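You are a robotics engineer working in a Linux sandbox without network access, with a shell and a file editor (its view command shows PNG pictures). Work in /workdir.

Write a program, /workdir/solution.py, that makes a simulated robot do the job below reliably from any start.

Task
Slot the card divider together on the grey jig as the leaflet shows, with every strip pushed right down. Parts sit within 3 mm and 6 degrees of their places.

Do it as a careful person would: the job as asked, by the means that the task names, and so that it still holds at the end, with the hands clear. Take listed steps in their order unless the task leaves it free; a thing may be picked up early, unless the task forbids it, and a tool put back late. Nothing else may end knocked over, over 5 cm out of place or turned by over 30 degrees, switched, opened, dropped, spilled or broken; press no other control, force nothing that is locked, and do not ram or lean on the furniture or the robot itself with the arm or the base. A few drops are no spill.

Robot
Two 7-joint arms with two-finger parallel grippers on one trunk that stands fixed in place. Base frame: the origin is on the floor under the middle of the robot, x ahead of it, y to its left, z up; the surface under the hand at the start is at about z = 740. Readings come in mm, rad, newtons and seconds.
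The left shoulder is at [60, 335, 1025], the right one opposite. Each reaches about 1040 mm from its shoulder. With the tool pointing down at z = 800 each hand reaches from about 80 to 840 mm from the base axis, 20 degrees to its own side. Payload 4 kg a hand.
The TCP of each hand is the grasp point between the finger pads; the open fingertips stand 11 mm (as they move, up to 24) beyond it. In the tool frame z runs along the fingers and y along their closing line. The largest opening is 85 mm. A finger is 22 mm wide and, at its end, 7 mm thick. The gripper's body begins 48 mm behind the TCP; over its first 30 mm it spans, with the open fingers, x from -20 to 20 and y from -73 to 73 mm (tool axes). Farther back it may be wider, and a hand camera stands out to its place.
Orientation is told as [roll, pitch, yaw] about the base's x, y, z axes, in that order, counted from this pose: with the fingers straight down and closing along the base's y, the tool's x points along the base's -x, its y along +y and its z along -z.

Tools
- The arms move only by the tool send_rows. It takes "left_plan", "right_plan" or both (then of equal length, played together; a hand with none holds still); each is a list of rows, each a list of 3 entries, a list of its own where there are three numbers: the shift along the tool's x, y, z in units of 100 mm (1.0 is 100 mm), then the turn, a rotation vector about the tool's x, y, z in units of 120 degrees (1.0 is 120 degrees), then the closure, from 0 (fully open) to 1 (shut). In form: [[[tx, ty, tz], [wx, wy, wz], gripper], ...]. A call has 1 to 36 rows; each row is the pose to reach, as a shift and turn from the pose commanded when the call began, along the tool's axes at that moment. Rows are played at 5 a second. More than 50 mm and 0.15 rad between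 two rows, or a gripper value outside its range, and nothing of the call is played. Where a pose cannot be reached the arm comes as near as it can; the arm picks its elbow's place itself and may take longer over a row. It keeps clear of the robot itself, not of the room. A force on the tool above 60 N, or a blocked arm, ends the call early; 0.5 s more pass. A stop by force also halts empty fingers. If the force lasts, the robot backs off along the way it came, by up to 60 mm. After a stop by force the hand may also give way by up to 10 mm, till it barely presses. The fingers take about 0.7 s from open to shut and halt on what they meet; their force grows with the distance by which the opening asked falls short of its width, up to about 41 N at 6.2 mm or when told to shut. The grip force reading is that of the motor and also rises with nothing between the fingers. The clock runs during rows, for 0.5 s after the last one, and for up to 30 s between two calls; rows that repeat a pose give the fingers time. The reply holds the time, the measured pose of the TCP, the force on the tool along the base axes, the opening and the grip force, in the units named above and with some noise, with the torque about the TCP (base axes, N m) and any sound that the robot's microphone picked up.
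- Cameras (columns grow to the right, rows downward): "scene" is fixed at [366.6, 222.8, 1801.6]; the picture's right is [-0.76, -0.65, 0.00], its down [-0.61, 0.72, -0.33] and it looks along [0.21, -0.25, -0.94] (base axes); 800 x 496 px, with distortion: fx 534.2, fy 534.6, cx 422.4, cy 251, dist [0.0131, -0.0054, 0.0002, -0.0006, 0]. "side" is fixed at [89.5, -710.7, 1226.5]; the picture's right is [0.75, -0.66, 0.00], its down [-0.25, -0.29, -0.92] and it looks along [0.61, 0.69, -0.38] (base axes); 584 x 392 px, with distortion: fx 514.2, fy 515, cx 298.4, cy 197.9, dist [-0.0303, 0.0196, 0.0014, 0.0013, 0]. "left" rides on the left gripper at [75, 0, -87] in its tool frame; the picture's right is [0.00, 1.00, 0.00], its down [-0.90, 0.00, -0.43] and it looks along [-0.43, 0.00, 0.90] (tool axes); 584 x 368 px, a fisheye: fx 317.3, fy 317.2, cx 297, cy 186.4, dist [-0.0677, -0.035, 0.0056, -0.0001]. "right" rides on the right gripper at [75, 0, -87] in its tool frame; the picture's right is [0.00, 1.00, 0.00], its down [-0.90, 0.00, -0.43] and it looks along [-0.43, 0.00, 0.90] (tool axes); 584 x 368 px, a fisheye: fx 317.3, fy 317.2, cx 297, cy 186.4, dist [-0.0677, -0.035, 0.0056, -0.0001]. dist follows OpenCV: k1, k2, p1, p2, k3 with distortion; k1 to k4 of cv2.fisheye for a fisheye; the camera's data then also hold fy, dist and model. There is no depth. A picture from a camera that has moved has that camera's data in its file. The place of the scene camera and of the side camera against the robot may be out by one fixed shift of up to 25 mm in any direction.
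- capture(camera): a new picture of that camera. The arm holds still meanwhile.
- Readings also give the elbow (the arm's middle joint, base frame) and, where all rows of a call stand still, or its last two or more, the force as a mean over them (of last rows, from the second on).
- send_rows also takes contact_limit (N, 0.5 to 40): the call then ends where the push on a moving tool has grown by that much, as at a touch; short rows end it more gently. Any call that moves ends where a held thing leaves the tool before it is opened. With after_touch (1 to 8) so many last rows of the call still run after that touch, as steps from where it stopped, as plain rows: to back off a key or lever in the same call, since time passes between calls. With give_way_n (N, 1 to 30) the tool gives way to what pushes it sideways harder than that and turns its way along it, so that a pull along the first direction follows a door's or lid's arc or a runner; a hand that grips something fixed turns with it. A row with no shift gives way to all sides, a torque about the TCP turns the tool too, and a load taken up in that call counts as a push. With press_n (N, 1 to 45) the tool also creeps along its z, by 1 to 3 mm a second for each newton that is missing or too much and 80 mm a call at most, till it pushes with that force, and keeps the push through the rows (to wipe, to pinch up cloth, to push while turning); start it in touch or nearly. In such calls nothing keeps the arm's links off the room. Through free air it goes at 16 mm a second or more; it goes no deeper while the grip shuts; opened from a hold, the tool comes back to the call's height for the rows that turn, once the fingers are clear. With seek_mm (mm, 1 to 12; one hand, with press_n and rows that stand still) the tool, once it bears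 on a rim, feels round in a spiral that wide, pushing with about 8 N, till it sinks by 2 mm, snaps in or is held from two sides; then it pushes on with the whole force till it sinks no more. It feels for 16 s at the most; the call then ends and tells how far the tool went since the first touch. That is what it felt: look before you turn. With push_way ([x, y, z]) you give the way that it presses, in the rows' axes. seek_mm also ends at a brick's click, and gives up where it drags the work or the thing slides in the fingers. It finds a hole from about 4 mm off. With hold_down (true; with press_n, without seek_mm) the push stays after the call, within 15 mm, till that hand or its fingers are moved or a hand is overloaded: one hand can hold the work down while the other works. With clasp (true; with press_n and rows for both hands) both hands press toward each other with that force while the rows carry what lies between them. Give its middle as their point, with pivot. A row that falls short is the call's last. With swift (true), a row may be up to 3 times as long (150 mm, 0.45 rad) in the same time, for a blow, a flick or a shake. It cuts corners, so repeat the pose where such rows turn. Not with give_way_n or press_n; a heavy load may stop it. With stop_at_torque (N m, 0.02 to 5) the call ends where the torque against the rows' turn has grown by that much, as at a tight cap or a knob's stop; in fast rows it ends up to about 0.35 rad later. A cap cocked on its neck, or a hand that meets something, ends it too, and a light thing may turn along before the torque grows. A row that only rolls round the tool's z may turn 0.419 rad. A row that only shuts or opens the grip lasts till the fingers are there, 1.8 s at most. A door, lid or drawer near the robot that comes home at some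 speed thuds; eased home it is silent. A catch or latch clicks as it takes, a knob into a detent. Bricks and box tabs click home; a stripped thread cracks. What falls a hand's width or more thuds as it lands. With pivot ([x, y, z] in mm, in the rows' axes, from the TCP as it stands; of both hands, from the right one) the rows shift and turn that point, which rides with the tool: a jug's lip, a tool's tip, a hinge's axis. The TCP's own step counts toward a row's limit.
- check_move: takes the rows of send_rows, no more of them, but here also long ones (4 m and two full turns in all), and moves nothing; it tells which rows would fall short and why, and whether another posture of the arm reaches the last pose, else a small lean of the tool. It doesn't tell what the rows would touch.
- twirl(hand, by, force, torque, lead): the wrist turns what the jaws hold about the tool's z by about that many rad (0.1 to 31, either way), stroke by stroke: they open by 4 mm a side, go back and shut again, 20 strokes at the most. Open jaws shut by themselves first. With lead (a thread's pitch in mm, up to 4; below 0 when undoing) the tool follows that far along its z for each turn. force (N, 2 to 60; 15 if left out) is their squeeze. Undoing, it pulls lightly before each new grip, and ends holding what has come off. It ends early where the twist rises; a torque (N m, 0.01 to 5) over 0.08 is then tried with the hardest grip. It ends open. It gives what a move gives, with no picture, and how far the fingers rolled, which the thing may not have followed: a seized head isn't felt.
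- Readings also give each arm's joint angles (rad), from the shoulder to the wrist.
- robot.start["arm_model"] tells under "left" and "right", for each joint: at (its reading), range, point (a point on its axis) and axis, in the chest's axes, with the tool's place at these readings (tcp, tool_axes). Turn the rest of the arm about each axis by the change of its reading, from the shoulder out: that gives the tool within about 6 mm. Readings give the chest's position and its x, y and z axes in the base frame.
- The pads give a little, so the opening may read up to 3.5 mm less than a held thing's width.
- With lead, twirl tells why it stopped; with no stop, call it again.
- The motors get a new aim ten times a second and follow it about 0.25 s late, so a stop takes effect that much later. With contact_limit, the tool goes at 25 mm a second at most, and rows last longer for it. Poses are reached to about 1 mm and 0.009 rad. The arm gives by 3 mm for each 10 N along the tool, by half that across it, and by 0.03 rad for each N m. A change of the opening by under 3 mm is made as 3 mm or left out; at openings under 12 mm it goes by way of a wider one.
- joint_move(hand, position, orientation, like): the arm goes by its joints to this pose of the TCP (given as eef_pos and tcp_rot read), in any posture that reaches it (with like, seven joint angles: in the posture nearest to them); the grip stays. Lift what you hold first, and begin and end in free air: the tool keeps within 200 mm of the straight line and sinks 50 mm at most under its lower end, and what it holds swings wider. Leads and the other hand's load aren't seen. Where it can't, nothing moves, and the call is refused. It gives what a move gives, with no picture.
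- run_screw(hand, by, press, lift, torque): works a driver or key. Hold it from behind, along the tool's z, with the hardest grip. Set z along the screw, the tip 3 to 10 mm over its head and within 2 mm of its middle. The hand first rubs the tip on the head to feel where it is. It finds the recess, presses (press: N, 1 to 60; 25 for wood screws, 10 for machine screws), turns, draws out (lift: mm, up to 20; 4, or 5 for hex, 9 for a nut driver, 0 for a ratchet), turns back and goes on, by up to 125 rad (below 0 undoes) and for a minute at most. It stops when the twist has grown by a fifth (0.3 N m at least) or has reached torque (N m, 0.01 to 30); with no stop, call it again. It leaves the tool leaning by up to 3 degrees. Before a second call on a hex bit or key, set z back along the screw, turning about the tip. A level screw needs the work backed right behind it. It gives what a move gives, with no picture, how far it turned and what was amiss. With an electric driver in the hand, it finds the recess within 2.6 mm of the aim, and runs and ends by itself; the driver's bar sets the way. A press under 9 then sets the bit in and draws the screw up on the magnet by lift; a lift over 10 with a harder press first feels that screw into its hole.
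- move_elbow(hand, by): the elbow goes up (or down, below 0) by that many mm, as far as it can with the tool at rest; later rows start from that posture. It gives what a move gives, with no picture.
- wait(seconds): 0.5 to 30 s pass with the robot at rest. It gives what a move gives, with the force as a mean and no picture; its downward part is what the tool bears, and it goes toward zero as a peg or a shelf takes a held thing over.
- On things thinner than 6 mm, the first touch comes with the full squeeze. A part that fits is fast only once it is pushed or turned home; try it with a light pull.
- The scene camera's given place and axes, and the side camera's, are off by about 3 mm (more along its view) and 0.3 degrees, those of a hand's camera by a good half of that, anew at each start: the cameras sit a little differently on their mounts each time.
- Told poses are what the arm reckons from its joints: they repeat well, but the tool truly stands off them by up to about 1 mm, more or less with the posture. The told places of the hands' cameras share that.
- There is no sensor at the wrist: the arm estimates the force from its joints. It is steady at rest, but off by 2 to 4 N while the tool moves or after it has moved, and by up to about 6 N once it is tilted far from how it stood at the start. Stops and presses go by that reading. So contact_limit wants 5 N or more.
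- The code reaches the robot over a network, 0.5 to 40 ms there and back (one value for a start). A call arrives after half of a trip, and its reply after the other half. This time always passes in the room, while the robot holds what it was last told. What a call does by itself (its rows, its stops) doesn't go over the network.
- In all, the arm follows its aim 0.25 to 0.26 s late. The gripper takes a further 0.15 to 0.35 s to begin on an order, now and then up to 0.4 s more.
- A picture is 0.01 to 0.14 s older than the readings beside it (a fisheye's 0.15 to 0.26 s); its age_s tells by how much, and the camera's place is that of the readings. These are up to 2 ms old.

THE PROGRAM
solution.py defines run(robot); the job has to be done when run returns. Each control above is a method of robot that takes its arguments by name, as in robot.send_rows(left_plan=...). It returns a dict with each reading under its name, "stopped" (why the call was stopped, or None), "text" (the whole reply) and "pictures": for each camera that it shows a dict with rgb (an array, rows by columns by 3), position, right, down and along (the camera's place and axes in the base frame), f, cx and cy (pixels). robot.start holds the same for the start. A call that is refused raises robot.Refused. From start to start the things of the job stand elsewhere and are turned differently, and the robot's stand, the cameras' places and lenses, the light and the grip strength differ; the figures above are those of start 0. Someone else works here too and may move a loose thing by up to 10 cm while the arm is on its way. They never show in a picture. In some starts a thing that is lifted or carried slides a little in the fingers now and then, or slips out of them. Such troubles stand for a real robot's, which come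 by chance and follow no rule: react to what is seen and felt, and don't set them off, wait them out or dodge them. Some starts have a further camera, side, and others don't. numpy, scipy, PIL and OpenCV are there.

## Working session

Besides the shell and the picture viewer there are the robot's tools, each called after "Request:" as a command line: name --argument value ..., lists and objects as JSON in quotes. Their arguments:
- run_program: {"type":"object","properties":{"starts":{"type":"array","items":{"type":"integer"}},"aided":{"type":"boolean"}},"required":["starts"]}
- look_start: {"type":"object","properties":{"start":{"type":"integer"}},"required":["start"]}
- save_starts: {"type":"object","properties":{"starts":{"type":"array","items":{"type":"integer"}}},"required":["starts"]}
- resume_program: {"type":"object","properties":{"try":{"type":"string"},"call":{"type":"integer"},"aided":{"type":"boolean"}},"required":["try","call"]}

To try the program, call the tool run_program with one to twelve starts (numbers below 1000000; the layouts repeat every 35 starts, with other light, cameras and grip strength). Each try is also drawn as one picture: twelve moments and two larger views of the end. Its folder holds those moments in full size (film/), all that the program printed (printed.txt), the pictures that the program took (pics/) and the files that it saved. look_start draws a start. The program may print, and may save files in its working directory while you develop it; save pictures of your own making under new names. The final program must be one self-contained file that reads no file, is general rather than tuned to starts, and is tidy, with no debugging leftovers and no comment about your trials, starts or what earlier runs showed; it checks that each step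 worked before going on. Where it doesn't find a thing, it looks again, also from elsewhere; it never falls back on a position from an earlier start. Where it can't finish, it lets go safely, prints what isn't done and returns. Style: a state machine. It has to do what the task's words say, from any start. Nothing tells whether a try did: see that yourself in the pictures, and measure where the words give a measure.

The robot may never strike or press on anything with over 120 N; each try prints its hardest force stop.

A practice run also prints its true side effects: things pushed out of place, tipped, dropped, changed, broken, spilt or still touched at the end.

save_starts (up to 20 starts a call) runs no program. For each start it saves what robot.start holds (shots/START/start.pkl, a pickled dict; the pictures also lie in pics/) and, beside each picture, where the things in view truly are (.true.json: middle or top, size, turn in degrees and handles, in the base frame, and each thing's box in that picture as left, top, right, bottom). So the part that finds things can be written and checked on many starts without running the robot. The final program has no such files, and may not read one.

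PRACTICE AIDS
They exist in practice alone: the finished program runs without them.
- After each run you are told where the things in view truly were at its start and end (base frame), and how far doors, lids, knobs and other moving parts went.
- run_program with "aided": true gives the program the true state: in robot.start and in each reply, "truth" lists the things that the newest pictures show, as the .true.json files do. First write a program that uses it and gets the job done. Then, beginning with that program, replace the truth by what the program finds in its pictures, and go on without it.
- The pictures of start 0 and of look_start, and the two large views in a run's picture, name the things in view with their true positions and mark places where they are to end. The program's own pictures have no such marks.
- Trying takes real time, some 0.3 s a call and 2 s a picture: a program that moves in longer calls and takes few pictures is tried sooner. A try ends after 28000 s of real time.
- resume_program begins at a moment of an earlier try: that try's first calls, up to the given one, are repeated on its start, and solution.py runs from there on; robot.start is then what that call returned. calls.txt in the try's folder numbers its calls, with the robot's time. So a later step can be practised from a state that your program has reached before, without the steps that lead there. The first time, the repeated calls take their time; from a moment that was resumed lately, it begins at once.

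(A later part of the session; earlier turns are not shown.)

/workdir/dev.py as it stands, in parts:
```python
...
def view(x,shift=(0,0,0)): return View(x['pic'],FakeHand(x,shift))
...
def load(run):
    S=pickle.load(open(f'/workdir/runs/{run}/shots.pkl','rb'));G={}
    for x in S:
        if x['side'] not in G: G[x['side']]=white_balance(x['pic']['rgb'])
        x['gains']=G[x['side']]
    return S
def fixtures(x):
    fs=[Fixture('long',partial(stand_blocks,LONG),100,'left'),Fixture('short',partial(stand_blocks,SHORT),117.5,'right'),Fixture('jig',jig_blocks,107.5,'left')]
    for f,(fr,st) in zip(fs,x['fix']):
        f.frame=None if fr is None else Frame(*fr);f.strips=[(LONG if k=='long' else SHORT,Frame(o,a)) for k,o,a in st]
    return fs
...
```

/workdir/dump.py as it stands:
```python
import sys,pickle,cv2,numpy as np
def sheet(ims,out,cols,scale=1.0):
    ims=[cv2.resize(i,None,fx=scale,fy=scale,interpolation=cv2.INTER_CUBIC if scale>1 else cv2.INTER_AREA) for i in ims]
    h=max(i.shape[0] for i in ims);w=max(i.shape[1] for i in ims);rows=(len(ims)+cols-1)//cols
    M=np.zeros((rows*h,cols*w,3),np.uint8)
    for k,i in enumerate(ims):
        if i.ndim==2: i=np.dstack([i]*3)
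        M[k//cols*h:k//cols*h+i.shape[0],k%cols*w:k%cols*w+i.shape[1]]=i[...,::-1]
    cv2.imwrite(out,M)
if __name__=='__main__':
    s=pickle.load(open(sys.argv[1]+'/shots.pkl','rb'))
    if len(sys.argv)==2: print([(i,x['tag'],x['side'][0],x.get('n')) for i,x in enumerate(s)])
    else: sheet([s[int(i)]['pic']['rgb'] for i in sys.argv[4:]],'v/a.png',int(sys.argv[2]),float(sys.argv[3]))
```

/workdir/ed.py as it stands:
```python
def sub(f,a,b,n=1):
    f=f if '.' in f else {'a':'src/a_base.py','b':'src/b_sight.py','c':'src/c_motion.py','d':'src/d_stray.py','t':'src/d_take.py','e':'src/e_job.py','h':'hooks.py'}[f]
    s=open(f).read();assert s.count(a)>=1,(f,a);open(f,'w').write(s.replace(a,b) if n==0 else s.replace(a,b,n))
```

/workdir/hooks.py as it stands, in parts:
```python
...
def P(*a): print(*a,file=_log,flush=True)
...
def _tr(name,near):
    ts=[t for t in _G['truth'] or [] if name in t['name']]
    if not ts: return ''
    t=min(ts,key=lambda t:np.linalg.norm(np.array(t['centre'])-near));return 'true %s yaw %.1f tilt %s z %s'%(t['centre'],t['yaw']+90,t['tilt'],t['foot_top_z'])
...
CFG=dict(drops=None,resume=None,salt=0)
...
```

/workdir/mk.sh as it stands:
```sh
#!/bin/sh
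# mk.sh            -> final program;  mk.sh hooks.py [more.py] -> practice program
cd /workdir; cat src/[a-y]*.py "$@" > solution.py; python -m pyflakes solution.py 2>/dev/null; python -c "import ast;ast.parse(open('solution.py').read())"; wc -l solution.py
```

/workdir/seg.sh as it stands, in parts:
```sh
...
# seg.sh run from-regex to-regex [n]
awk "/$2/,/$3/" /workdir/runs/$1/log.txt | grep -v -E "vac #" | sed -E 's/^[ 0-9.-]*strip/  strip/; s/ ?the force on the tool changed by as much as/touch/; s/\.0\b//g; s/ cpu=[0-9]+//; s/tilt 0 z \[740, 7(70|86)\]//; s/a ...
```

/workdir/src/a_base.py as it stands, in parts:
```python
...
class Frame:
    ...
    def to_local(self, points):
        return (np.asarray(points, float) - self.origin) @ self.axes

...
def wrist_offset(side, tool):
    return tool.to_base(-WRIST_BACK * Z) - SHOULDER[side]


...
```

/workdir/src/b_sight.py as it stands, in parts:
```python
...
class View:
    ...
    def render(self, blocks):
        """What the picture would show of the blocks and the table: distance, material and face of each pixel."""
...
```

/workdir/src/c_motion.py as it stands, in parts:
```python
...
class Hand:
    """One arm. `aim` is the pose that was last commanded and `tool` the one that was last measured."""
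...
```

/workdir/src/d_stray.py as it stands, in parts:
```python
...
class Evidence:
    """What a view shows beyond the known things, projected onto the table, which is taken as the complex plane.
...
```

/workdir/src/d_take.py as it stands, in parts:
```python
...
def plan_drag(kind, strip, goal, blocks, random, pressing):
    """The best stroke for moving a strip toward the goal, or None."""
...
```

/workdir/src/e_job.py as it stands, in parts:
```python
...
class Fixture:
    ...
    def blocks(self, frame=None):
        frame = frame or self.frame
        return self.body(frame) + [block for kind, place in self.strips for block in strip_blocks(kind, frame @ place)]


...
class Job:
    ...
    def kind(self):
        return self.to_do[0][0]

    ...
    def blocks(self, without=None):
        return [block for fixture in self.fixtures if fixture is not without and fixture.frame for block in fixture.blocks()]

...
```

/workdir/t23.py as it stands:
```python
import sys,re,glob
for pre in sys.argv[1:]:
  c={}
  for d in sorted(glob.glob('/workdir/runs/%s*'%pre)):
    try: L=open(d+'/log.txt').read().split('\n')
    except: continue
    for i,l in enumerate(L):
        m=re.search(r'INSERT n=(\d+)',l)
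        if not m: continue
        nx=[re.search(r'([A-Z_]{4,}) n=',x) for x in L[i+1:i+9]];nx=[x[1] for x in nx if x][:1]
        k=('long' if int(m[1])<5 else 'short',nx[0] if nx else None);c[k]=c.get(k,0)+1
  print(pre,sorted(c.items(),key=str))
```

Request:
run_program --starts '[419,420,421,422,423,424,425,426]' --aided true

```text
start 419: the program ran to its end; ended at 1232 s after 577 calls; force stops 0; side effects: none; picture: runs/044_start419/film.png
truly, at the start (base frame, mm): divider jig middle [628.0, -84.0, 763.0], turned -90.0 degrees; long divider strip middle [564.0, 248.0, 781.0], turned -87.0 degrees; long divider strip middle [602.0, 250.0, 781.0], turned -87.0 degrees; long divider strip middle [640.0, 252.0, 781.0], turned -87.0 degrees; long divider strip middle [678.0, 254.0, 781.0], turned -87.0 degrees; long divider strip middle [716.0, 256.0, 781.0], turned -87.0 degrees; short divider strip middle [533.0, -375.0, 781.0], turned -90.0 degrees; short divider strip middle [571.0, -375.0, 781.0], turned -90.0 degrees; short divider strip middle [609.0, -375.0, 781.0], turned -90.0 degrees; short divider strip middle [647.0, -375.0, 781.0], turned -90.0 degrees; short divider strip middle [685.0, -375.0, 781.0], turned -90.0 degrees; short divider strip middle [723.0, -375.0, 781.0], turned -90.0 degrees; long strip stand middle [640.0, 252.0, 755.0], turned -87.0 degrees; short strip stand middle [628.0, -375.0, 755.0], turned -90.0 degrees; divider leaflet middle [871.0, -51.0, 873.0], turned -91.0 degrees
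truly, at the end (base frame, mm): divider jig middle [626.0, -83.0, 763.0], turned -90.0 degrees; long divider strip middle [702.0, -82.0, 795.0], turned -90.0 degrees; long divider strip middle [664.0, -83.0, 795.0], turned -90.0 degrees; long divider strip middle [626.0, -83.0, 795.0], turned 90.0 degrees; long divider strip middle [588.0, -84.0, 795.0], turned -90.0 degrees; long divider strip middle [550.0, -84.0, 795.0], turned -90.0 degrees; short divider strip middle [625.0, 12.0, 795.0], turned -179.0 degrees; short divider strip middle [626.0, -179.0, 795.0], turned -180.0 degrees; short divider strip middle [626.0, -26.0, 795.0], turned -180.0 degrees; short divider strip middle [626.0, -64.0, 795.0], turned -179.0 degrees; short divider strip middle [626.0, -102.0, 795.0], turned -180.0 degrees; short divider strip middle [626.0, -140.0, 795.0], turned -180.0 degrees; short strip stand middle [616.0, -374.0, 755.0], turned -90.0 degrees; long strip stand middle [633.0, 251.0, 755.0], turned -86.0 degrees
A long strip has slipped out of the fingers.
A long strip has slipped out of the fingers.
A long strip has slipped out of the fingers.
A short strip has slipped out of the fingers.
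A short strip has slipped out of the fingers.
A short strip has slipped out of the fingers.

start 420: the program ran to its end; ended at 1612 s after 748 calls; force stops 0; side effects: none; picture: runs/044_start420/film.png
truly, at the start (base frame, mm): divider jig middle [678.0, -34.0, 763.0], turned -90.0 degrees; long divider strip middle [594.0, 292.0, 781.0], turned -78.0 degrees; long divider strip middle [631.0, 299.0, 781.0], turned -78.0 degrees; long divider strip middle [668.0, 307.0, 781.0], turned -78.0 degrees; long divider strip middle [705.0, 315.0, 781.0], turned -78.0 degrees; long divider strip middle [742.0, 322.0, 781.0], turned -78.0 degrees; short divider strip middle [583.0, -325.0, 781.0], turned -90.0 degrees; short divider strip middle [621.0, -325.0, 781.0], turned -90.0 degrees; short divider strip middle [659.0, -325.0, 781.0], turned -90.0 degrees; short divider strip middle [697.0, -325.0, 781.0], turned -90.0 degrees; short divider strip middle [735.0, -325.0, 781.0], turned -90.0 degrees; short divider strip middle [773.0, -325.0, 781.0], turned -90.0 degrees; long strip stand middle [668.0, 307.0, 755.0], turned -78.0 degrees; short strip stand middle [678.0, -325.0, 755.0], turned -90.0 degrees
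truly, at the end (base frame, mm): divider jig middle [680.0, -34.0, 763.0], turned -90.0 degrees; long divider strip middle [756.0, -35.0, 795.0], turned -90.0 degrees; long divider strip middle [718.0, -35.0, 795.0], turned -90.0 degrees; long divider strip middle [680.0, -34.0, 795.0], turned -90.0 degrees; long divider strip middle [642.0, -34.0, 795.0], turned 90.0 degrees; long divider strip middle [603.0, -34.0, 795.0], turned -90.0 degrees; short divider strip middle [680.0, 61.0, 795.0], turned 0.0 degrees; short divider strip middle [679.0, -130.0, 795.0], turned 180.0 degrees; short divider strip middle [680.0, 22.0, 795.0], turned 180.0 degrees; short divider strip middle [680.0, -15.0, 795.0], turned 180.0 degrees; short divider strip middle [679.0, -54.0, 795.0], turned 180.0 degrees; short divider strip middle [679.0, -91.0, 795.0], turned 180.0 degrees; short strip stand middle [680.0, -336.0, 755.0], turned -93.0 degrees; long strip stand middle [670.0, 306.0, 755.0], turned -79.0 degrees
A long strip has slipped out of the fingers.
A long strip has slipped out of the fingers.
A long strip has slipped out of the fingers.
A short strip has slipped out of the fingers.
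A short strip has slipped out of the fingers.
A short strip has slipped out of the fingers.

start 421: the program ran to its end; ended at 1096 s after 531 calls; force stops 0; side effects: none; picture: runs/044_start421/film.png
truly, at the start (base frame, mm): divider jig middle [628.0, 66.0, 763.0], turned -90.0 degrees; long divider strip middle [558.0, 371.0, 781.0], turned -93.0 degrees; long divider strip middle [596.0, 369.0, 781.0], turned -93.0 degrees; long divider strip middle [634.0, 367.0, 781.0], turned -93.0 degrees; long divider strip middle [672.0, 366.0, 781.0], turned -93.0 degrees; long divider strip middle [709.0, 364.0, 781.0], turned -93.0 degrees; short divider strip middle [533.0, -225.0, 781.0], turned -90.0 degrees; short divider strip middle [571.0, -225.0, 781.0], turned -90.0 degrees; short divider strip middle [609.0, -225.0, 781.0], turned -90.0 degrees; short divider strip middle [647.0, -225.0, 781.0], turned -90.0 degrees; short divider strip middle [685.0, -225.0, 781.0], turned -90.0 degrees; short divider strip middle [723.0, -225.0, 781.0], turned -90.0 degrees; long strip stand middle [634.0, 367.0, 755.0], turned -93.0 degrees; short strip stand middle [628.0, -225.0, 755.0], turned -90.0 degrees
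truly, at the end (base frame, mm): divider jig middle [626.0, 66.0, 763.0], turned -89.0 degrees; long divider strip middle [701.0, 67.0, 795.0], turned -89.0 degrees; long divider strip middle [663.0, 67.0, 795.0], turned -89.0 degrees; long divider strip middle [626.0, 66.0, 795.0], turned -89.0 degrees; long divider strip middle [587.0, 65.0, 795.0], turned -89.0 degrees; long divider strip middle [550.0, 65.0, 795.0], turned -89.0 degrees; short divider strip middle [624.0, 162.0, 795.0], turned -179.0 degrees; short divider strip middle [626.0, -30.0, 795.0], turned -179.0 degrees; short divider strip middle [625.0, 123.0, 795.0], turned -179.0 degrees; short divider strip middle [625.0, 85.0, 795.0], turned -179.0 degrees; short divider strip middle [625.0, 47.0, 795.0], turned -179.0 degrees; short divider strip middle [626.0, 9.0, 795.0], turned -179.0 degrees; long strip stand middle [631.0, 367.0, 755.0], turned -93.0 degrees; short strip stand middle [623.0, -224.0, 755.0], turned -90.0 degrees
A long strip has slipped out of the fingers.
A long strip has slipped out of the fingers.
A long strip has slipped out of the fingers.
A short strip has slipped out of the fingers.
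A short strip has slipped out of the fingers.
A short strip has slipped out of the fingers.

start 422: the program ran to its end; ended at 2151 s after 991 calls; force stops 0; side effects: none; picture: runs/044_start422/film.png
truly, at the start (base frame, mm): divider jig middle [678.0, -34.0, 763.0], turned -90.0 degrees; long divider strip middle [601.0, 300.0, 781.0], turned -86.0 degrees; long divider strip middle [639.0, 302.0, 781.0], turned -86.0 degrees; long divider strip middle [677.0, 305.0, 781.0], turned -86.0 degrees; long divider strip middle [715.0, 308.0, 781.0], turned -86.0 degrees; long divider strip middle [753.0, 310.0, 781.0], turned -86.0 degrees; short divider strip middle [583.0, -325.0, 781.0], turned -90.0 degrees; short divider strip middle [621.0, -325.0, 781.0], turned -90.0 degrees; short divider strip middle [659.0, -325.0, 781.0], turned -90.0 degrees; short divider strip middle [697.0, -325.0, 781.0], turned -90.0 degrees; short divider strip middle [735.0, -325.0, 781.0], turned -90.0 degrees; short divider strip middle [773.0, -325.0, 781.0], turned -90.0 degrees; long strip stand middle [677.0, 305.0, 755.0], turned -86.0 degrees
truly, at the end (base frame, mm): divider jig middle [679.0, -33.0, 763.0], turned -90.0 degrees; long divider strip middle [755.0, -32.0, 795.0], turned -90.0 degrees; long divider strip middle [717.0, -33.0, 795.0], turned -90.0 degrees; long divider strip middle [679.0, -33.0, 795.0], turned -90.0 degrees; long divider strip middle [641.0, -34.0, 795.0], turned -90.0 degrees; long divider strip middle [602.0, -34.0, 795.0], turned -90.0 degrees; short divider strip middle [678.0, 62.0, 795.0], turned -179.0 degrees; short divider strip middle [679.0, -129.0, 795.0], turned 1.0 degrees; short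 divider strip middle [678.0, 24.0, 795.0], turned -179.0 degrees; short divider strip middle [678.0, -14.0, 795.0], turned -179.0 degrees; short divider strip middle [679.0, -53.0, 795.0], turned -179.0 degrees; short divider strip middle [679.0, -91.0, 795.0], turned -179.0 degrees; short strip stand middle [678.0, -324.0, 755.0], turned -90.0 degrees; long strip stand middle [672.0, 305.0, 755.0], turned -85.0 degrees
A long strip has slipped out of the fingers.
A long strip has slipped out of the fingers.
A long strip has slipped out of the fingers.
A long strip has slipped out of the fingers.
A short strip has slipped out of the fingers.
A short strip has slipped out of the fingers.
A short strip has slipped out of the fingers.

start 423: the program ran to its end; ended at 1364 s after 650 calls; force stops 0; side effects: none; picture: runs/044_start423/film.png
truly, at the start (base frame, mm): divider jig middle [728.0, 66.0, 763.0], turned -90.0 degrees; long divider strip middle [661.0, 396.0, 781.0], turned -91.0 degrees; long divider strip middle [699.0, 395.0, 781.0], turned -91.0 degrees; long divider strip middle [737.0, 394.0, 781.0], turned -91.0 degrees; long divider strip middle [775.0, 393.0, 781.0], turned -91.0 degrees; long divider strip middle [813.0, 393.0, 781.0], turned -91.0 degrees; short divider strip middle [633.0, -225.0, 781.0], turned -90.0 degrees; short divider strip middle [671.0, -225.0, 781.0], turned -90.0 degrees; short divider strip middle [709.0, -225.0, 781.0], turned -90.0 degrees; short divider strip middle [747.0, -225.0, 781.0], turned -90.0 degrees; short divider strip middle [785.0, -225.0, 781.0], turned -90.0 degrees; short divider strip middle [823.0, -225.0, 781.0], turned -90.0 degrees; short strip stand middle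 [728.0, -225.0, 755.0], turned -90.0 degrees
truly, at the end (base frame, mm): divider jig middle [728.0, 67.0, 763.0], turned -90.0 degrees; long divider strip middle [804.0, 68.0, 795.0], turned -90.0 degrees; long divider strip middle [766.0, 67.0, 795.0], turned -90.0 degrees; long divider strip middle [728.0, 67.0, 795.0], turned 90.0 degrees; long divider strip middle [690.0, 67.0, 795.0], turned -90.0 degrees; long divider strip middle [652.0, 66.0, 795.0], turned -90.0 degrees; short divider strip middle [727.0, 163.0, 795.0], turned -180.0 degrees; short divider strip middle [727.0, -29.0, 795.0], turned -180.0 degrees; short divider strip middle [727.0, 124.0, 795.0], turned -180.0 degrees; short divider strip middle [727.0, 86.0, 795.0], turned -180.0 degrees; short divider strip middle [727.0, 48.0, 795.0], turned -180.0 degrees; short divider strip middle [727.0, 10.0, 795.0], turned -180.0 degrees; long strip stand middle [735.0, 394.0, 755.0], turned -91.0 degrees
A long strip has slipped out of the fingers.
A long strip has slipped out of the fingers.
A long strip has slipped out of the fingers.
A short strip has slipped out of the fingers.
A short strip has slipped out of the fingers.
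A short strip has slipped out of the fingers.

start 424: the program ran to its end; ended at 2104 s after 957 calls; force stops 0; side effects: none; picture: runs/044_start424/film.png
truly, at the start (base frame, mm): divider jig middle [678.0, 16.0, 763.0], turned -90.0 degrees; long divider strip middle [607.0, 318.0, 781.0], turned -92.0 degrees; long divider strip middle [645.0, 317.0, 781.0], turned -92.0 degrees; long divider strip middle [683.0, 316.0, 781.0], turned -92.0 degrees; long divider strip middle [721.0, 314.0, 781.0], turned -92.0 degrees; long divider strip middle [759.0, 313.0, 781.0], turned -92.0 degrees; short divider strip middle [583.0, -275.0, 781.0], turned -90.0 degrees; short divider strip middle [621.0, -275.0, 781.0], turned -90.0 degrees; short divider strip middle [659.0, -275.0, 781.0], turned -90.0 degrees; short divider strip middle [697.0, -275.0, 781.0], turned -90.0 degrees; short divider strip middle [735.0, -275.0, 781.0], turned -90.0 degrees; short divider strip middle [773.0, -275.0, 781.0], turned -90.0 degrees; short strip stand middle [678.0, -275.0, 755.0], turned -90.0 degrees; long strip stand middle [683.0, 316.0, 755.0], turned -92.0 degrees; divider leaflet middle [912.0, 89.0, 873.0], turned -87.0 degrees
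truly, at the end (base frame, mm): divider jig middle [677.0, 18.0, 763.0], turned -90.0 degrees; long divider strip middle [715.0, 18.0, 795.0], turned 90.0 degrees; long divider strip middle [753.0, 18.0, 795.0], turned -90.0 degrees; long divider strip middle [677.0, 18.0, 795.0], turned -90.0 degrees; long divider strip middle [638.0, 18.0, 795.0], turned -90.0 degrees; long divider strip middle [600.0, 18.0, 795.0], turned -90.0 degrees; short divider strip middle [676.0, 113.0, 795.0], turned 180.0 degrees; short divider strip middle [676.0, -78.0, 795.0], turned 180.0 degrees; short divider strip middle [676.0, 75.0, 795.0], turned -180.0 degrees; short divider strip middle [676.0, 37.0, 795.0], turned 0.0 degrees; short divider strip middle [676.0, -1.0, 795.0], turned -180.0 degrees; short divider strip middle [676.0, -39.0, 795.0], turned 180.0 degrees; long strip stand middle [686.0, 323.0, 755.0], turned -87.0 degrees; short strip stand middle [676.0, -275.0, 755.0], turned -90.0 degrees
A long strip has slipped out of the fingers.
A long strip does not sit right yet.
A long strip has slipped out of the fingers.
A long strip has slipped out of the fingers.
A short strip has slipped out of the fingers.
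A short strip has slipped out of the fingers.
A short strip has slipped out of the fingers.

start 425: the program ran to its end; ended at 745 s after 336 calls; force stops 0; side effects: dv long4 on the floor; picture: runs/044_start425/film.png
truly, at the start (base frame, mm): divider jig middle [678.0, -84.0, 763.0], turned -90.0 degrees; long divider strip middle [614.0, 268.0, 781.0], turned -95.0 degrees; long divider strip middle [652.0, 265.0, 781.0], turned -95.0 degrees; long divider strip middle [690.0, 262.0, 781.0], turned -95.0 degrees; long divider strip middle [727.0, 258.0, 781.0], turned -95.0 degrees; long divider strip middle [765.0, 255.0, 781.0], turned -95.0 degrees; short divider strip middle [583.0, -375.0, 781.0], turned -90.0 degrees; short divider strip middle [621.0, -375.0, 781.0], turned -90.0 degrees; short divider strip middle [659.0, -375.0, 781.0], turned -90.0 degrees; short divider strip middle [697.0, -375.0, 781.0], turned -90.0 degrees; short divider strip middle [735.0, -375.0, 781.0], turned -90.0 degrees; short divider strip middle [773.0, -375.0, 781.0], turned -90.0 degrees; short strip stand middle [678.0, -375.0, 755.0], turned -90.0 degrees; long strip stand middle [690.0, 262.0, 755.0], turned -95.0 degrees
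truly, at the end (base frame, mm): divider jig middle [677.0, -83.0, 763.0], turned -90.0 degrees; long divider strip middle [753.0, -83.0, 795.0], turned -90.0 degrees; long divider strip middle [715.0, -82.0, 795.0], turned -90.0 degrees; long divider strip middle [678.0, -83.0, 795.0], turned -90.0 degrees; long divider strip middle [209.0, 562.0, 1.0], turned -13.0 degrees; long divider strip middle [764.0, 255.0, 781.0], turned -95.0 degrees; short divider strip middle [583.0, -375.0, 781.0], turned -90.0 degrees; short divider strip middle [621.0, -375.0, 781.0], turned -90.0 degrees; short divider strip middle [659.0, -375.0, 781.0], turned -90.0 degrees; short divider strip middle [697.0, -375.0, 781.0], turned -90.0 degrees; short divider strip middle [735.0, -375.0, 781.0], turned -90.0 degrees; short divider strip middle [773.0, -375.0, 781.0], turned -90.0 degrees; short strip stand middle [678.0, -375.0, 755.0], turned -90.0 degrees; long strip stand middle [688.0, 262.0, 755.0], turned -95.0 degrees
A long strip has slipped out of the fingers.
A long strip has slipped out of the fingers.
A long strip has slipped out of the fingers.
The step SEARCH cannot be done: a long strip has fallen and is not to be seen.
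Not done: 8 strips are not in their places.

start 426: the program ran to its end; ended at 1336 s after 632 calls; force stops 0; side effects: none; picture: runs/044_start426/film.png
truly, at the start (base frame, mm): divider jig middle [728.0, 66.0, 763.0], turned -90.0 degrees; long divider strip middle [659.0, 373.0, 781.0], turned -90.0 degrees; long divider strip middle [697.0, 373.0, 781.0], turned -90.0 degrees; long divider strip middle [735.0, 373.0, 781.0], turned -90.0 degrees; long divider strip middle [773.0, 373.0, 781.0], turned -90.0 degrees; long divider strip middle [811.0, 373.0, 781.0], turned -90.0 degrees; short divider strip middle [633.0, -225.0, 781.0], turned -90.0 degrees; short divider strip middle [671.0, -225.0, 781.0], turned -90.0 degrees; short divider strip middle [709.0, -225.0, 781.0], turned -90.0 degrees; short divider strip middle [747.0, -225.0, 781.0], turned -90.0 degrees; short divider strip middle [785.0, -225.0, 781.0], turned -90.0 degrees; short divider strip middle [823.0, -225.0, 781.0], turned -90.0 degrees
truly, at the end (base frame, mm): divider jig middle [728.0, 69.0, 763.0], turned -90.0 degrees; long divider strip middle [803.0, 69.0, 795.0], turned -90.0 degrees; long divider strip middle [766.0, 69.0, 795.0], turned -90.0 degrees; long divider strip middle [728.0, 69.0, 795.0], turned -90.0 degrees; long divider strip middle [690.0, 69.0, 795.0], turned -90.0 degrees; long divider strip middle [651.0, 69.0, 795.0], turned -90.0 degrees; short divider strip middle [727.0, 165.0, 795.0], turned -180.0 degrees; short divider strip middle [728.0, -27.0, 795.0], turned -180.0 degrees; short divider strip middle [727.0, 126.0, 795.0], turned -180.0 degrees; short divider strip middle [728.0, 88.0, 795.0], turned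 -180.0 degrees; short divider strip middle [728.0, 50.0, 795.0], turned 0.0 degrees; short divider strip middle [728.0, 12.0, 795.0], turned -180.0 degrees; long strip stand middle [731.0, 372.0, 755.0], turned -90.0 degrees
A long strip has slipped out of the fingers.
A long strip has slipped out of the fingers.
A long strip has slipped out of the fingers.
A short strip has slipped out of the fingers.
A short strip has slipped out of the fingers.
A short strip has slipped out of the fingers.
A short strip has slipped out of the fingers.
```

```bash
cd /workdir && python sq.py 044; python t23.py 044; grep -h -v -E "slipped|sit right" runs/044*/printed.txt
```

```text
044_start419 END todo 0 t 1231.8
   1 npc(drop 0.47)S[.69 z26 u89]TDnpciPv
   2 npc(drop 0.47)S[.84 z2 u90]o=ooo=o=oTDnpciPv
   3 npc(drop 0.87)S[.66 z55 u0]Pv
   5 npc(drop 0.98)S[.67 z55 u0]Pv
   6 npc!(drop 0.84)S[.67 z41 u0]npciPv
   7 npc(drop 0.88)S[.45 z53 u4][.16 z86 u36 ERR155][.20 z44 u14 ERR17][.44 z53 u4]T>S[.48 z54 u3]TDnpciPv
   11 nBB
044_start420 END todo 0 t 1612.3
   0 sCJnpc(drop 0.56)S[.95 z74 u10]TDnpciPv
   2 npc(drop 0.52)S[.97 z42 u5]TDnpciPv
   3 npc(drop 0.26)S[.58 z5 u94]T>S[.74 z3 u92]T>S[.84 z2 u90]o=ooS[.83 z2 u90]T>S[.86 z2 u90]oo=o=oTDnpciPv
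   5 npc(drop 0.33)S[.80 z2 u90]o=ooo=o=oTDnpciPv
   6 npc(drop 0.93)S[.74 z55 u0]Pv
   10 npc(drop 0.27)S[.04 z33 u92]TDnS[.54 z40 u1]TDnpciPv
   11 nBBB
044_start421 END todo 0 t 1096.2
   2 npc(drop 0.81)S[.94 z69 u7]TDnpciPv
   3 npc(drop 0.81)S[.96 z71 u8]TDnpciPv
   4 npc(drop 0.04)S[.69 z41 u0]npciPv
   5 npc(drop 0.35)S[.54 z49 u91]TDnpciPv
   6 npc(drop 0.86)S[.49 z88 u1]TDnpciPv
   10 npc(drop 0.86)S[.63 z55 u0]Pv
   11 nBBB
044_start422 END todo 0 t 2151.1
   1 npc(drop 0.29)S[.90 z33 u2]TDnpciPv
   3 npc(drop 0.91)S[.68 z55 u0]Pv
   4 npc(drop 0.12)S[.69 z41 u1]npci!S[.63 z55 u0]Pv
   5 npc(drop 0.99)S[.38 z77 u7][.46 z82 u126 ERR44]T>S[.18 z88 u38 ERR48][.47 z108 u112 ERR67]TS[.21 z48 u10 ERR21][.47 z74 u148 ERR33]T>S[.36 z177 u110 ERR136][.55 z78 u149 ERR39]T>S[.18 z101 u41 ERR60][.52 z69 u126 ERR28]T>S[.10 z89 u30 ERR48][.53 z93 u119 ERR58]TS[.23 z38 u9 ERR21][.50 z82 u146 ERR42]T>S[.20 z50 u9 ERR20][.48 z79 u143 ERR39]T>S[.12 z111 u42 ERR74][.49 z80 u151 ERR43]T>S[.21 z38 u9 ERR18][.53 z107 u106 ERR67]TS[.23 z41 u9 ERR19][.41 z109 u114 ERR69][.19 z47 u16 ERR18][.50 z76 u6]TDnpciPv
   6 npc(drop 0.29)S[.53 z5 u85]T>S[.69 z2 u88]o=ooo=oTS[.79 z2 u90]o=oTDnpciPv
   8 npc(drop 0.19)S[.67 z41 u0]npciPv
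   11 nBBBB
044_start423 END todo 0 t 1364.4
   1 npc(drop 0.51)S[.87 z59 u13]TDnpciPv
   2 npc(drop 0.35)S[.73 z2 u90]o=ooo=oTDnpciPv
   3 npc(drop 0.61)S[.88 z59 u13]TDnpciPv
   7 npc(drop 0.48)S[.79 z60 u16]TDnpciPv
   9 npc(drop 0.11)S[.78 z33 u90]TDnpciPv
   10 npc(drop 0.09)S[.62 z40 u0]TDnS[.63 z38 u2]TDnpciPv
   11 nBBBB
044_start424 END todo 0 t 2103.9
   0 sCJnpc(drop 0.27)S[.81 z55 u38]TDDDnpciDnS[.59 z63 u1]TDDnS[.75 z37 u73]T>S[.60 z39 u1]TDnpciPv
   1 nS[.71 z36 u37]TDnS[.79 z3 u90]o=ooo=o=oTDnpc(drop 0.17)S[.79 z3 u90]o=ooo=o=oTDnpciPv
   4 npc(drop 0.19)S[.69 z39 u8]TDnpciPv
   5 npc(drop 0.79)S[.64 z95 u37]TDnpciPv
   7 npc(drop 0.08)S[.72 z41 u0]npciPv
   8 npc(drop 0.39)S[.55 z6 u85]T>S[.69 z2 u89]o=ooo=oTS[.84 z2 u91]o=oTDnpciPv
   11 nBBBBB
044_start425 END todo 8 t 744.9
   1 npc(drop 0.69)S[.90 z73 u10]TDnpciPv
   2 npc(drop 0.01)S[.68 z41 u0]npciPv
   3 npc(drop 0.25)S[.72 z5 u93]T>S[.66 z2 u93]o=ooo=oS[.16 z172 u29 ERR235][.12 z107 u40 ERR198][.17 z38 u12][.13 z54 u3]GIVEUPBBB
044_start426 END todo 0 t 1336.0
   0 sCJnpc(drop 0.09)S[.56 z41 u0]npciPv
   1 npc!(drop 0.39)S[.66 z41 u0]npciPv
   2 npc(drop 0.73)S[.83 z76 u22]TDnpciPv
   5 npc(drop 0.99)S[.51 z55 u0]TDnpciPv
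   6 npc(drop 0.01)S[.73 z41 u0]npc!S[.50 z2 u89]o=ooo=o=oTDnpciPv
   9 npc(drop 0.06)S[.78 z32 u91]TDDnpciPv
   11 nBBBB
044 [(('long', 'PRESS'), 35), (('long', 'SEARCH'), 1), (('long', 'SET_DOWN'), 1), (('short', 'PRESS'), 39)]
The step SEARCH cannot be done: a long strip has fallen and is not to be seen.
Not done: 8 strips are not in their places.
```

```bash
cd /workdir && grep -n "SLIDE_OUT n=3" runs/044_start425/log.txt | head -1; awk '/SLIDE_OUT n=3/,/GIVE_UP/' runs/044_start425/log.txt | grep -v "vac #" | sed -E 's/^[ 0-9.-]*strip/  strip/; s/\.0\b//g; s/ cpu=[0-9]+//; s/ +/ /g' | cut -c1-165 | head -40
```

```text
96:SLIDE_OUT n=3 t=463 cpu=51
SLIDE_OUT n=3 t=463
 corner #61 (303.1 488.7 740 | 135.00) guess (298.8 501.4 740 | 135.00)
 [unw l] locate #62 (527 263.6 741 | -4.60) 0.74 true [528, 263, 741] yaw -5 tilt 90 z [740, 743]
 locate #62 (527.4 263.6 743 | -4.50) 0.38 true [528, 263, 741] yaw -5 tilt 90 z [740, 743]
 drag [0. 0. 0.] [-114. 30. 0.] press
SLIDE_OUT n=3 t=500
 locate #63 (423.1 291.2 741.5 | -3.88) 0.72 true [423, 290, 741] yaw -4 tilt 90 z [740, 743]
 locate #63 (423.6 290.7 744.5 | -3.74) 0.41 true [423, 290, 741] yaw -4 tilt 90 z [740, 743]
SLIDE_OUT n=3 t=517
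 locate #64 (423 291 742 | -73.30) 0.73 true [423, 291, 741] yaw -73 tilt 90 z [740, 743]
 locate #64 (422.6 290.6 743.5 | -73.12) 0.42 true [423, 291, 741] yaw -73 tilt 90 z [740, 743]
SLIDE_OUT n=3 t=531
 locate #65 (422.3 291.1 743 | -90.53) 0.73 true [423, 291, 741] yaw 270 tilt 90 z [740, 743]
 locate #65 (422.1 291.1 744.5 | -90.52) 0.44 true [423, 291, 741] yaw 270 tilt 90 z [740, 743]
 drag [ 0. -68. -0.] [-73. 193. 0.] press
SLIDE_OUT n=3 t=556
 locate #66 (271.5 555.6 741 | -88.95) 0.00 true [740, 257, 781] yaw -5 tilt 0 z [746, 816]
 locate #66 (285 557.5 732.2 | -111.08) 0.00 true [740, 257, 781] yaw -5 tilt 0 z [746, 816]
SEARCH n=3 t=561
 locate #67 (663.5 263.3 741 | -4.66) 0.74 true [664, 263, 755] yaw -5 tilt 0 z [740, 770]
 locate #68 (508.3 -83.2 740.5 | 0.24) 0.60 true [508, -84, 763] yaw 0 tilt 0 z [740, 786]
 [unw l] strip #69-73 0.16 [556.4 325.4 911.5] yaw 89.7 pitch 28.7 up 28.7 | true [740, 257, 781] yaw -5 tilt 0 z [746, 816]
 strip #74-78 0.12 [553.4 268.3 846.7] yaw -9.9 pitch -39.7 up 40.3 | true [740, 257, 781] yaw -5 tilt 0 z [746, 816]
 strip #79-83 0.17 [744.9 256.9 778.4] yaw 175 pitch 0.5 up 12.1 | true [740, 257, 781] yaw -5 tilt 0 z [746, 816]
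 strip #84-88 0.13 [506.3 -83.3 794.2] yaw -179.8 pitch -0.2 up 3.4 | true [508, -83, 795] yaw 0 tilt 2 z [760, 830]
GIVE_UP n=3 t=673
```

```bash
cd /workdir && python dump.py runs/044_start425 2 1 61 65 66 69; grep -n -E " 5[3-5][0-9]\.[0-9] s" runs/044_start425/calls.txt | cut -c1-150
```

```text
243:243 531.2 s send_rows
244:244 532.6 s send_rows
245:245 534.3 s send_rows
246:246 534.3 s capture
247:247 545.7 s send_rows
248:248 547.4 s send_rows
249:249 555.1 s send_rows
250:250 556.0 s send_rows
251:251 557.3 s send_rows
```

View /workdir/v/a.png

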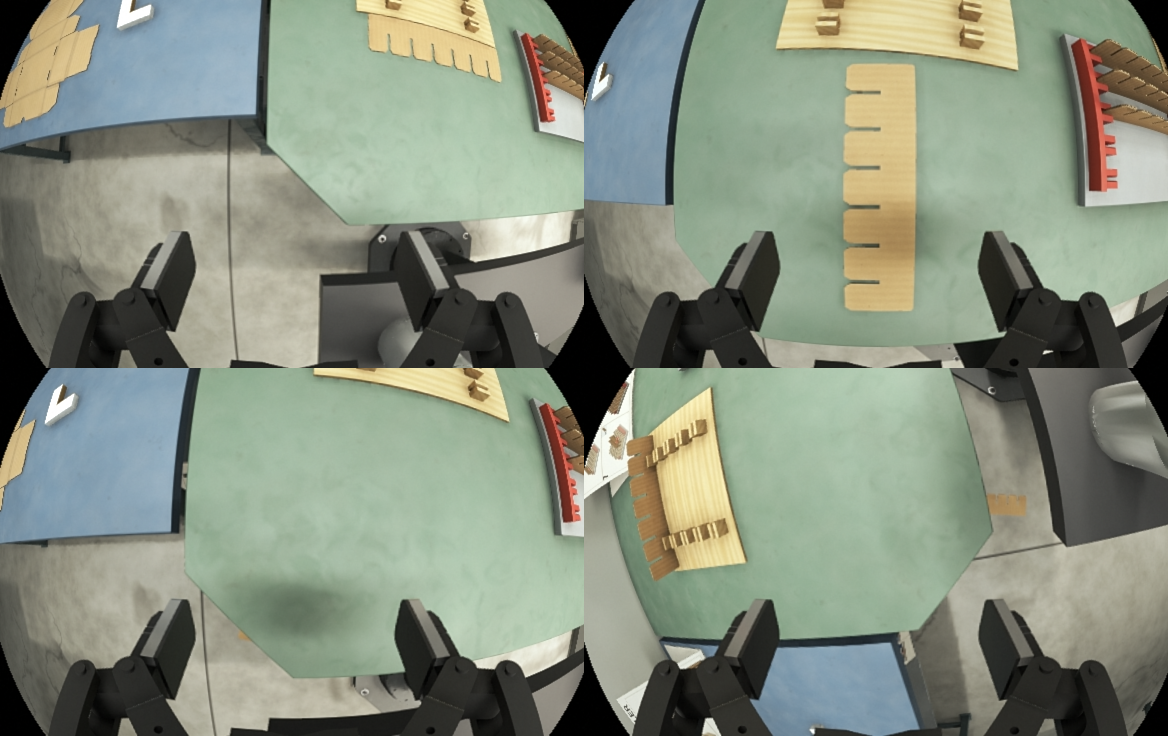

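```bash
cd /workdir && grep -n -B1 -A3 " 530\.\| 531\." runs/044_start425/calls.txt | head -8; cat > x11.py <<'E'
CFG['resume']='044_start425'
from PIL import Image
_m2=Hand.move;_n=[0]
def _mv3(h,*g,**k):
    r=_m2(h,*g,**k);st=h.reply['stopped'];F=h.reply[h.side+'_contact_force']
    c=h.robot.capture(camera='scene');_G['truth']=c['truth'];Image.fromarray(c['pictures']['scene']['rgb']).save('s%d.png'%_n[0]);_n[0]+=1
    P('  MV',k,r,h.tool.origin,'goal',g[-1].origin,F,(st or '')[:40],_tr('long divider',h.tool.origin))
    if _n[0]>6: raise Stop
    return r
Hand.move=_mv3
E
./mk.sh hooks.py x11.py
```

```text
242-242 529.7 s send_rows
243:243 531.2 s send_rows
244-244 532.6 s send_rows
245-245 534.3 s send_rows
246-246 534.3 s capture
1573 solution.py
```

Request:
resume_program --try "044_start425" --call 243 --aided true

```text
start 425: the program ran to its end; ended at 558 s after 15 calls; force stops 0; side effects: none; picture: runs/045_start425/film.png
truly, at the start (base frame, mm): divider jig middle [678.0, -84.0, 763.0], turned -90.0 degrees; long divider strip middle [614.0, 268.0, 781.0], turned -95.0 degrees; long divider strip middle [652.0, 265.0, 781.0], turned -95.0 degrees; long divider strip middle [690.0, 262.0, 781.0], turned -95.0 degrees; long divider strip middle [727.0, 258.0, 781.0], turned -95.0 degrees; long divider strip middle [765.0, 255.0, 781.0], turned -95.0 degrees; short divider strip middle [583.0, -375.0, 781.0], turned -90.0 degrees; short divider strip middle [621.0, -375.0, 781.0], turned -90.0 degrees; short divider strip middle [659.0, -375.0, 781.0], turned -90.0 degrees; short divider strip middle [697.0, -375.0, 781.0], turned -90.0 degrees; short divider strip middle [735.0, -375.0, 781.0], turned -90.0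 degrees; short divider strip middle [773.0, -375.0, 781.0], turned -90.0 degrees; short strip stand middle [678.0, -375.0, 755.0], turned -90.0 degrees; long strip stand middle [690.0, 262.0, 755.0], turned -95.0 degrees
truly, at the end (base frame, mm): divider jig middle [508.0, -84.0, 763.0], turned -90.0 degrees; long divider strip middle [584.0, -84.0, 795.0], turned -90.0 degrees; long divider strip middle [546.0, -83.0, 795.0], turned -90.0 degrees; long divider strip middle [508.0, -83.0, 795.0], turned -90.0 degrees; long divider strip middle [358.0, 469.0, 741.0], turned 176.0 degrees; long divider strip middle [740.0, 257.0, 781.0], turned -95.0 degrees; short divider strip middle [583.0, -375.0, 781.0], turned -90.0 degrees; short divider strip middle [621.0, -375.0, 781.0], turned -90.0 degrees; short divider strip middle [659.0, -375.0, 781.0], turned -90.0 degrees; short divider strip middle [697.0, -375.0, 781.0], turned -90.0 degrees; short divider strip middle [735.0, -375.0, 781.0], turned -90.0 degrees; short divider strip middle [773.0, -375.0, 781.0], turned -90.0 degrees; short strip stand middle [678.0, -375.0, 755.0], turned -90.0 degrees; long strip stand middle [664.0, 263.0, 755.0], turned -95.0 degrees
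CRASH
```

```bash
cd /workdir && grep -v "vac" runs/045_start425/log.txt | sed -E 's/\.0\b//g; s/ +/ /g' | cut -c1-220 | head -16
```

```text
plan {}
SLIDE_OUT n=3 t=531 cpu=1
 MV {} True [422.3 291.1 914.8] goal [422.96 290.96 915. ] [-0.2, 0.2, -0.9] true [423, 291, 741] yaw 270 tilt 90 z [740, 743]
 MV {'rest': 1} True [392.8 291.7 934.2] goal [392.72 290.96 934.19] [-1.3, -1.3, 0.2] true [423, 291, 741] yaw 270 tilt 90 z [740, 743]
 locate #0 (422.7 291.2 741.5 | -90.43) 0.73 true [423, 291, 741] yaw 270 tilt 90 z [740, 743]
 locate #0 (422.2 291.3 744 | -90.56) 0.43 true [423, 291, 741] yaw 270 tilt 90 z [740, 743]
 drag [ 0. -34. 0.] [-73. 193. 0.] press
 MV {'rest': 1} True [388.2 291.4 785. ] goal [388.85 291.46 785.74] [0.2, -2.9, 0.4] true [423, 291, 741] yaw 270 tilt 90 z [740, 743]
 MV {'step': 5, 'contact_limit': 8} False [388.6 291.5 766.9] goal [388.85 291.46 755.74] [0.3, -1.3, 1.7] stopped in row 6 (left hand): the force true [423, 291, 741] yaw 270 tilt 90 z [740, 743]
 MV {'step': 6, 'press_n': 10} True [316.8 484.3 766.7] goal [315.61 484.77 766.9 ] [1.5, -4, 7.9] true [358, 468, 742] yaw 266 tilt 90 z [740, 743]
 MV {'step': 15} True [315.8 484.9 782.8] goal [315.61 484.77 785.74] [0.1, -1.5, 0.2] true [358, 469, 741] yaw 266 tilt 90 z [740, 743]
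SLIDE_OUT n=3 t=557 cpu=9
 MV {} True [315.8 484.6 912. ] goal [315.61 484.77 915. ] [-0.6, -1.4, -0.8] true [358, 469, 741] yaw 266 tilt 90 z [740, 743]
Traceback (most recent call last):
 File "solution.py", line 1559, in run
 try: _run(robot)
```

```bash
cd /workdir && python - <<'E'
from ed import sub
sub('t','''def plan_drag(kind, strip, goal, blocks, random, pressing):''','''def plan_drag(kind, strip, goal, blocks, corner, random, pressing):''')
sub('t','''            spans = np.linalg.norm(wrist_offset(kind.side, tool) + path, axis=-1)
''','''            if corner and pressing:
                hindered |= corner.to_local(spot + path)[:, 0] > -22
            spans = np.linalg.norm(wrist_offset(kind.side, tool) + path, axis=-1)
''')
sub('t','np.abs(spots) @ [0, 0.1, 0.5]','np.abs(spots) @ [0, 0.4, 0.7]')
sub('e','''self.kind, self.strip, goal, blocks, self.random)''','''self.kind, self.strip, goal, blocks, self.corners.get(self.kind), self.random)''')
sub('h',"    return ('V',o if not isinstance(o,View) else None)","    return ('V',__import__('copy').deepcopy(o) if not isinstance(o,View) else None)")
E
awk '/CARRY n=5/,/SET_DOWN n=5/' runs/044_start422/log.txt | grep -v -E "vac #|locate" | sed -E 's/^[ 0-9.-]*strip/  strip/; s/\.0\b//g; s/ cpu=[0-9]+//; s/ +/ /g' | cut -c1-165 | head -14;  awk '/CARRY n=7/,/SET_DOWN n=7/' runs/044_start419/log.txt | grep -v -E "vac #|locate" | sed -E 's/\.0\b//g; s/ cpu=[0-9]+//; s/ +/ /g' | cut -c1-195 | head -14; cat dev.py | head -60
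```

```text
 [unw r]CARRY n=5 t=518
 FORCED DROP 5 0.99 [537.6 59.9 926.4]
SEARCH n=5 t=523
 strip #71-75 0.38 [519.9 61.8 817.1] yaw 90.9 pitch 6.5 up 6.6 | true [521, 62, 818] yaw -89 tilt 5 z [774, 861]
 [unw r] strip #76-80 0.46 [ 692.1 -326.6 822.2] yaw -127.2 pitch 13.6 up 126.3 | true [676, -325, 781] yaw 0 tilt 0 z [746, 816]
TAKE n=5 t=579
 pinch None
 drag [ 17. 59. -39.] [-276. -35. 0.] push
SEARCH n=5 t=609
 strip #83-87 0.18 [ 608.7 -324.6 828. ] yaw 179.7 pitch 37.5 up 37.5 | true [600, -325, 781] yaw 0 tilt 0 z [746, 816]
 strip #88-92 0.47 [ 683.7 -331. 847.6] yaw -75.6 pitch 27.5 up 111.8 | true [676, -325, 781] yaw 0 tilt 0 z [746, 816]
TAKE n=5 t=658
 pinch (array([10., 53., 29.]), 'op 40', 'tilt', array([-61., -30., 0.]), 'head 177')
SEARCH n=5 t=678
CARRY n=7 t=786
 FORCED DROP 7 0.88 [501. -25.9 926.1]
SEARCH n=7 t=791
 0.03 -0.02 0.16 0.05 -0.05 strip #97-101 0.45 [481.6 -63.5 793.2] yaw -89.4 pitch 0.7 up 4.4 | true [482, -65, 795] yaw -90 tilt 2 z [760, 830]
 strip #102-106 0.16 [ 493.1 -385.7 825.9] yaw -5.1 pitch -35.2 up 36.1 | true [641, -374, 781] yaw 0 tilt 0 z [746, 816]
 0.00 0.28 0.00 -0.06 -0.11 0.04 -0.01 0.05 -0.01 -0.12 -0.02 -0.02 strip #107-111 0.20 [ 662.2 -368.1 783.8] yaw 179.7 pitch 0.8 up 14.3 | true [678, -374, 781] yaw 0 tilt 0 z [746, 816]
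 -0.01 0.12 -0.07 0.04 0.09 strip #112-116 0.44 [481.9 -64. 792.7] yaw -89.4 pitch 0.1 up 3.5 | true [482, -65, 795] yaw -90 tilt 2 z [760, 830]
TAKE n=7 t=882
 pinch None
 drag [-14. 30. 38.] [-105. -107. 0.] push
SEARCH n=7 t=927
 strip #119-123 0.48 [480.2 -65.1 793.9] yaw 90.5 pitch -0.2 up 3.2 | true [481, -65, 795] yaw -90 tilt 2 z [760, 830]
TAKE n=7 t=953
 pinch (array([ 0., 15., 40.]), 'op 17', 'tilt', array([ 3., -0., 0.]), 'head 181')
"""Offline helpers (development only)."""
import glob,pickle,sys
for f in sorted(glob.glob('/workdir/src/[a-y]*.py')): exec(compile(open(f).read(),f,'exec'))
from dump import sheet
np.set_printoptions(precision=2,suppress=True,linewidth=200)
class FakeHand:
    def __init__(s,x,shift=(0,0,0)):
        s.gains=x.get('gains',1);s.tool=Frame(x['at'],x['axes']);s.camera_shift=np.array(x.get('shift',shift),float);s.width=x.get('width',3 if x['tag'] in('grip','hover') else 85)
def view(x,shift=(0,0,0)): return View(x['pic'],FakeHand(x,shift))
def tframe(t,z=None):
    return Frame.level(*t['centre'][:2],t['centre'][2] if z is None else z,np.radians(t['yaw']+90))
def tblocks(truth):
    b=[]
    for t in truth:
        n=t['name']
        if n=='divider jig': b+=jig_blocks(tframe(t,740))
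        elif 'stand' in n: b+=stand_blocks(LONG if 'long' in n else SHORT,tframe(t,740))
        elif 'strip' in n and t['tilt']<3: b+=strip_blocks(LONG if 'long' in n else SHORT,tframe(t))
    return b
def load(run):
    S=pickle.load(open(f'/workdir/runs/{run}/shots.pkl','rb'));G={}
    for x in S:
        if x['side'] not in G: G[x['side']]=white_balance(x['pic']['rgb'])
        x['gains']=G[x['side']]
    return S
def fixtures(x):
    fs=[Fixture('long',partial(stand_blocks,LONG),100,'left'),Fixture('short',partial(stand_blocks,SHORT),117.5,'right'),Fixture('jig',jig_blocks,107.5,'left')]
    for f,(fr,st) in zip(fs,x['fix']):
        f.frame=None if fr is None else Frame(*fr);f.strips=[(LONG if k=='long' else SHORT,Frame(o,a)) for k,o,a in st]
    return fs
def likely(x,kind):
    fs=fixtures(x);st=fs[0 if kind is LONG else 1];n=x['n'];off=(LONG.places+SHORT.places)[n]
    return [st.frame@Frame.level(row,0,41,0) for row in kind.rows[:len(kind.rows)-len(st.strips)]]+[fs[2].frame@place_on_jig(kind,off)]
```

```bash
cd /workdir && cat > t24.py <<'E'
# t24.py run first_index : evidence maps of five views
from dev import *
S=load(sys.argv[1]);i0=int(sys.argv[2]);ims=[]
xs=S[i0:i0+5];fs=fixtures(xs[0]);blocks=[b for f in fs for b in f.blocks()];mid=np.array([*map(float,sys.argv[3:5]),740])
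for x in xs[:4]:
    v=view(x);e=Evidence(v,blocks,mid);im=x['pic']['rgb'].copy()
    d,m,f=v.render(blocks);ed=(ndimage.morphological_gradient(m,2)>0)|(ndimage.morphological_gradient(d,2)>8);im2=im.copy();im2[ed]=(0,0,255)
    a=np.clip(e.area,0,1);g=np.clip(np.abs(e.edges),0,1);ev=(np.stack([a,g,g*0],-1)*255).astype(np.uint8)[::-1,::-1][176:544,150:570]
    ims.append(np.hstack([im2,ev]))
from PIL import Image
Image.fromarray(np.vstack(ims)).save('v/a.png')
for f in fs: print(f.name,f.frame.origin,np.degrees(f.frame.yaw))
for t in xs[0]['truth']: print(t['name'],t['centre'],t['yaw'],t['tilt'])
E
python t24.py 044_start422 76 620 -325
```

```text
long [673.22 303.65 740.  ] 4.476232774459557
short [ 656.07 -325.82  740.  ] 0.4941760983003351
jig [518.24 -34.54 740.  ] 0.21485917317405875
divider jig [519.0, -33.0, 763.0] -90.0 0
long divider strip [596.0, -33.0, 795.0] -90.0 1
long divider strip [557.0, -33.0, 795.0] -90.0 0
long divider strip [519.0, -33.0, 795.0] -90.0 0
long divider strip [481.0, -33.0, 795.0] -90.0 0
long divider strip [444.0, -33.0, 795.0] -90.0 2
short divider strip [521.0, 62.0, 818.0] -179.0 5
short divider strip [600.0, -325.0, 781.0] -90.0 0
short divider strip [638.0, -325.0, 781.0] -90.0 0
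short divider strip [676.0, -325.0, 781.0] -90.0 0
short divider strip [714.0, -324.0, 781.0] -90.0 0
short divider strip [752.0, -324.0, 781.0] -90.0 0
long strip stand [672.0, 305.0, 755.0] -85.0 0
short strip stand [657.0, -325.0, 755.0] -90.0 0
```

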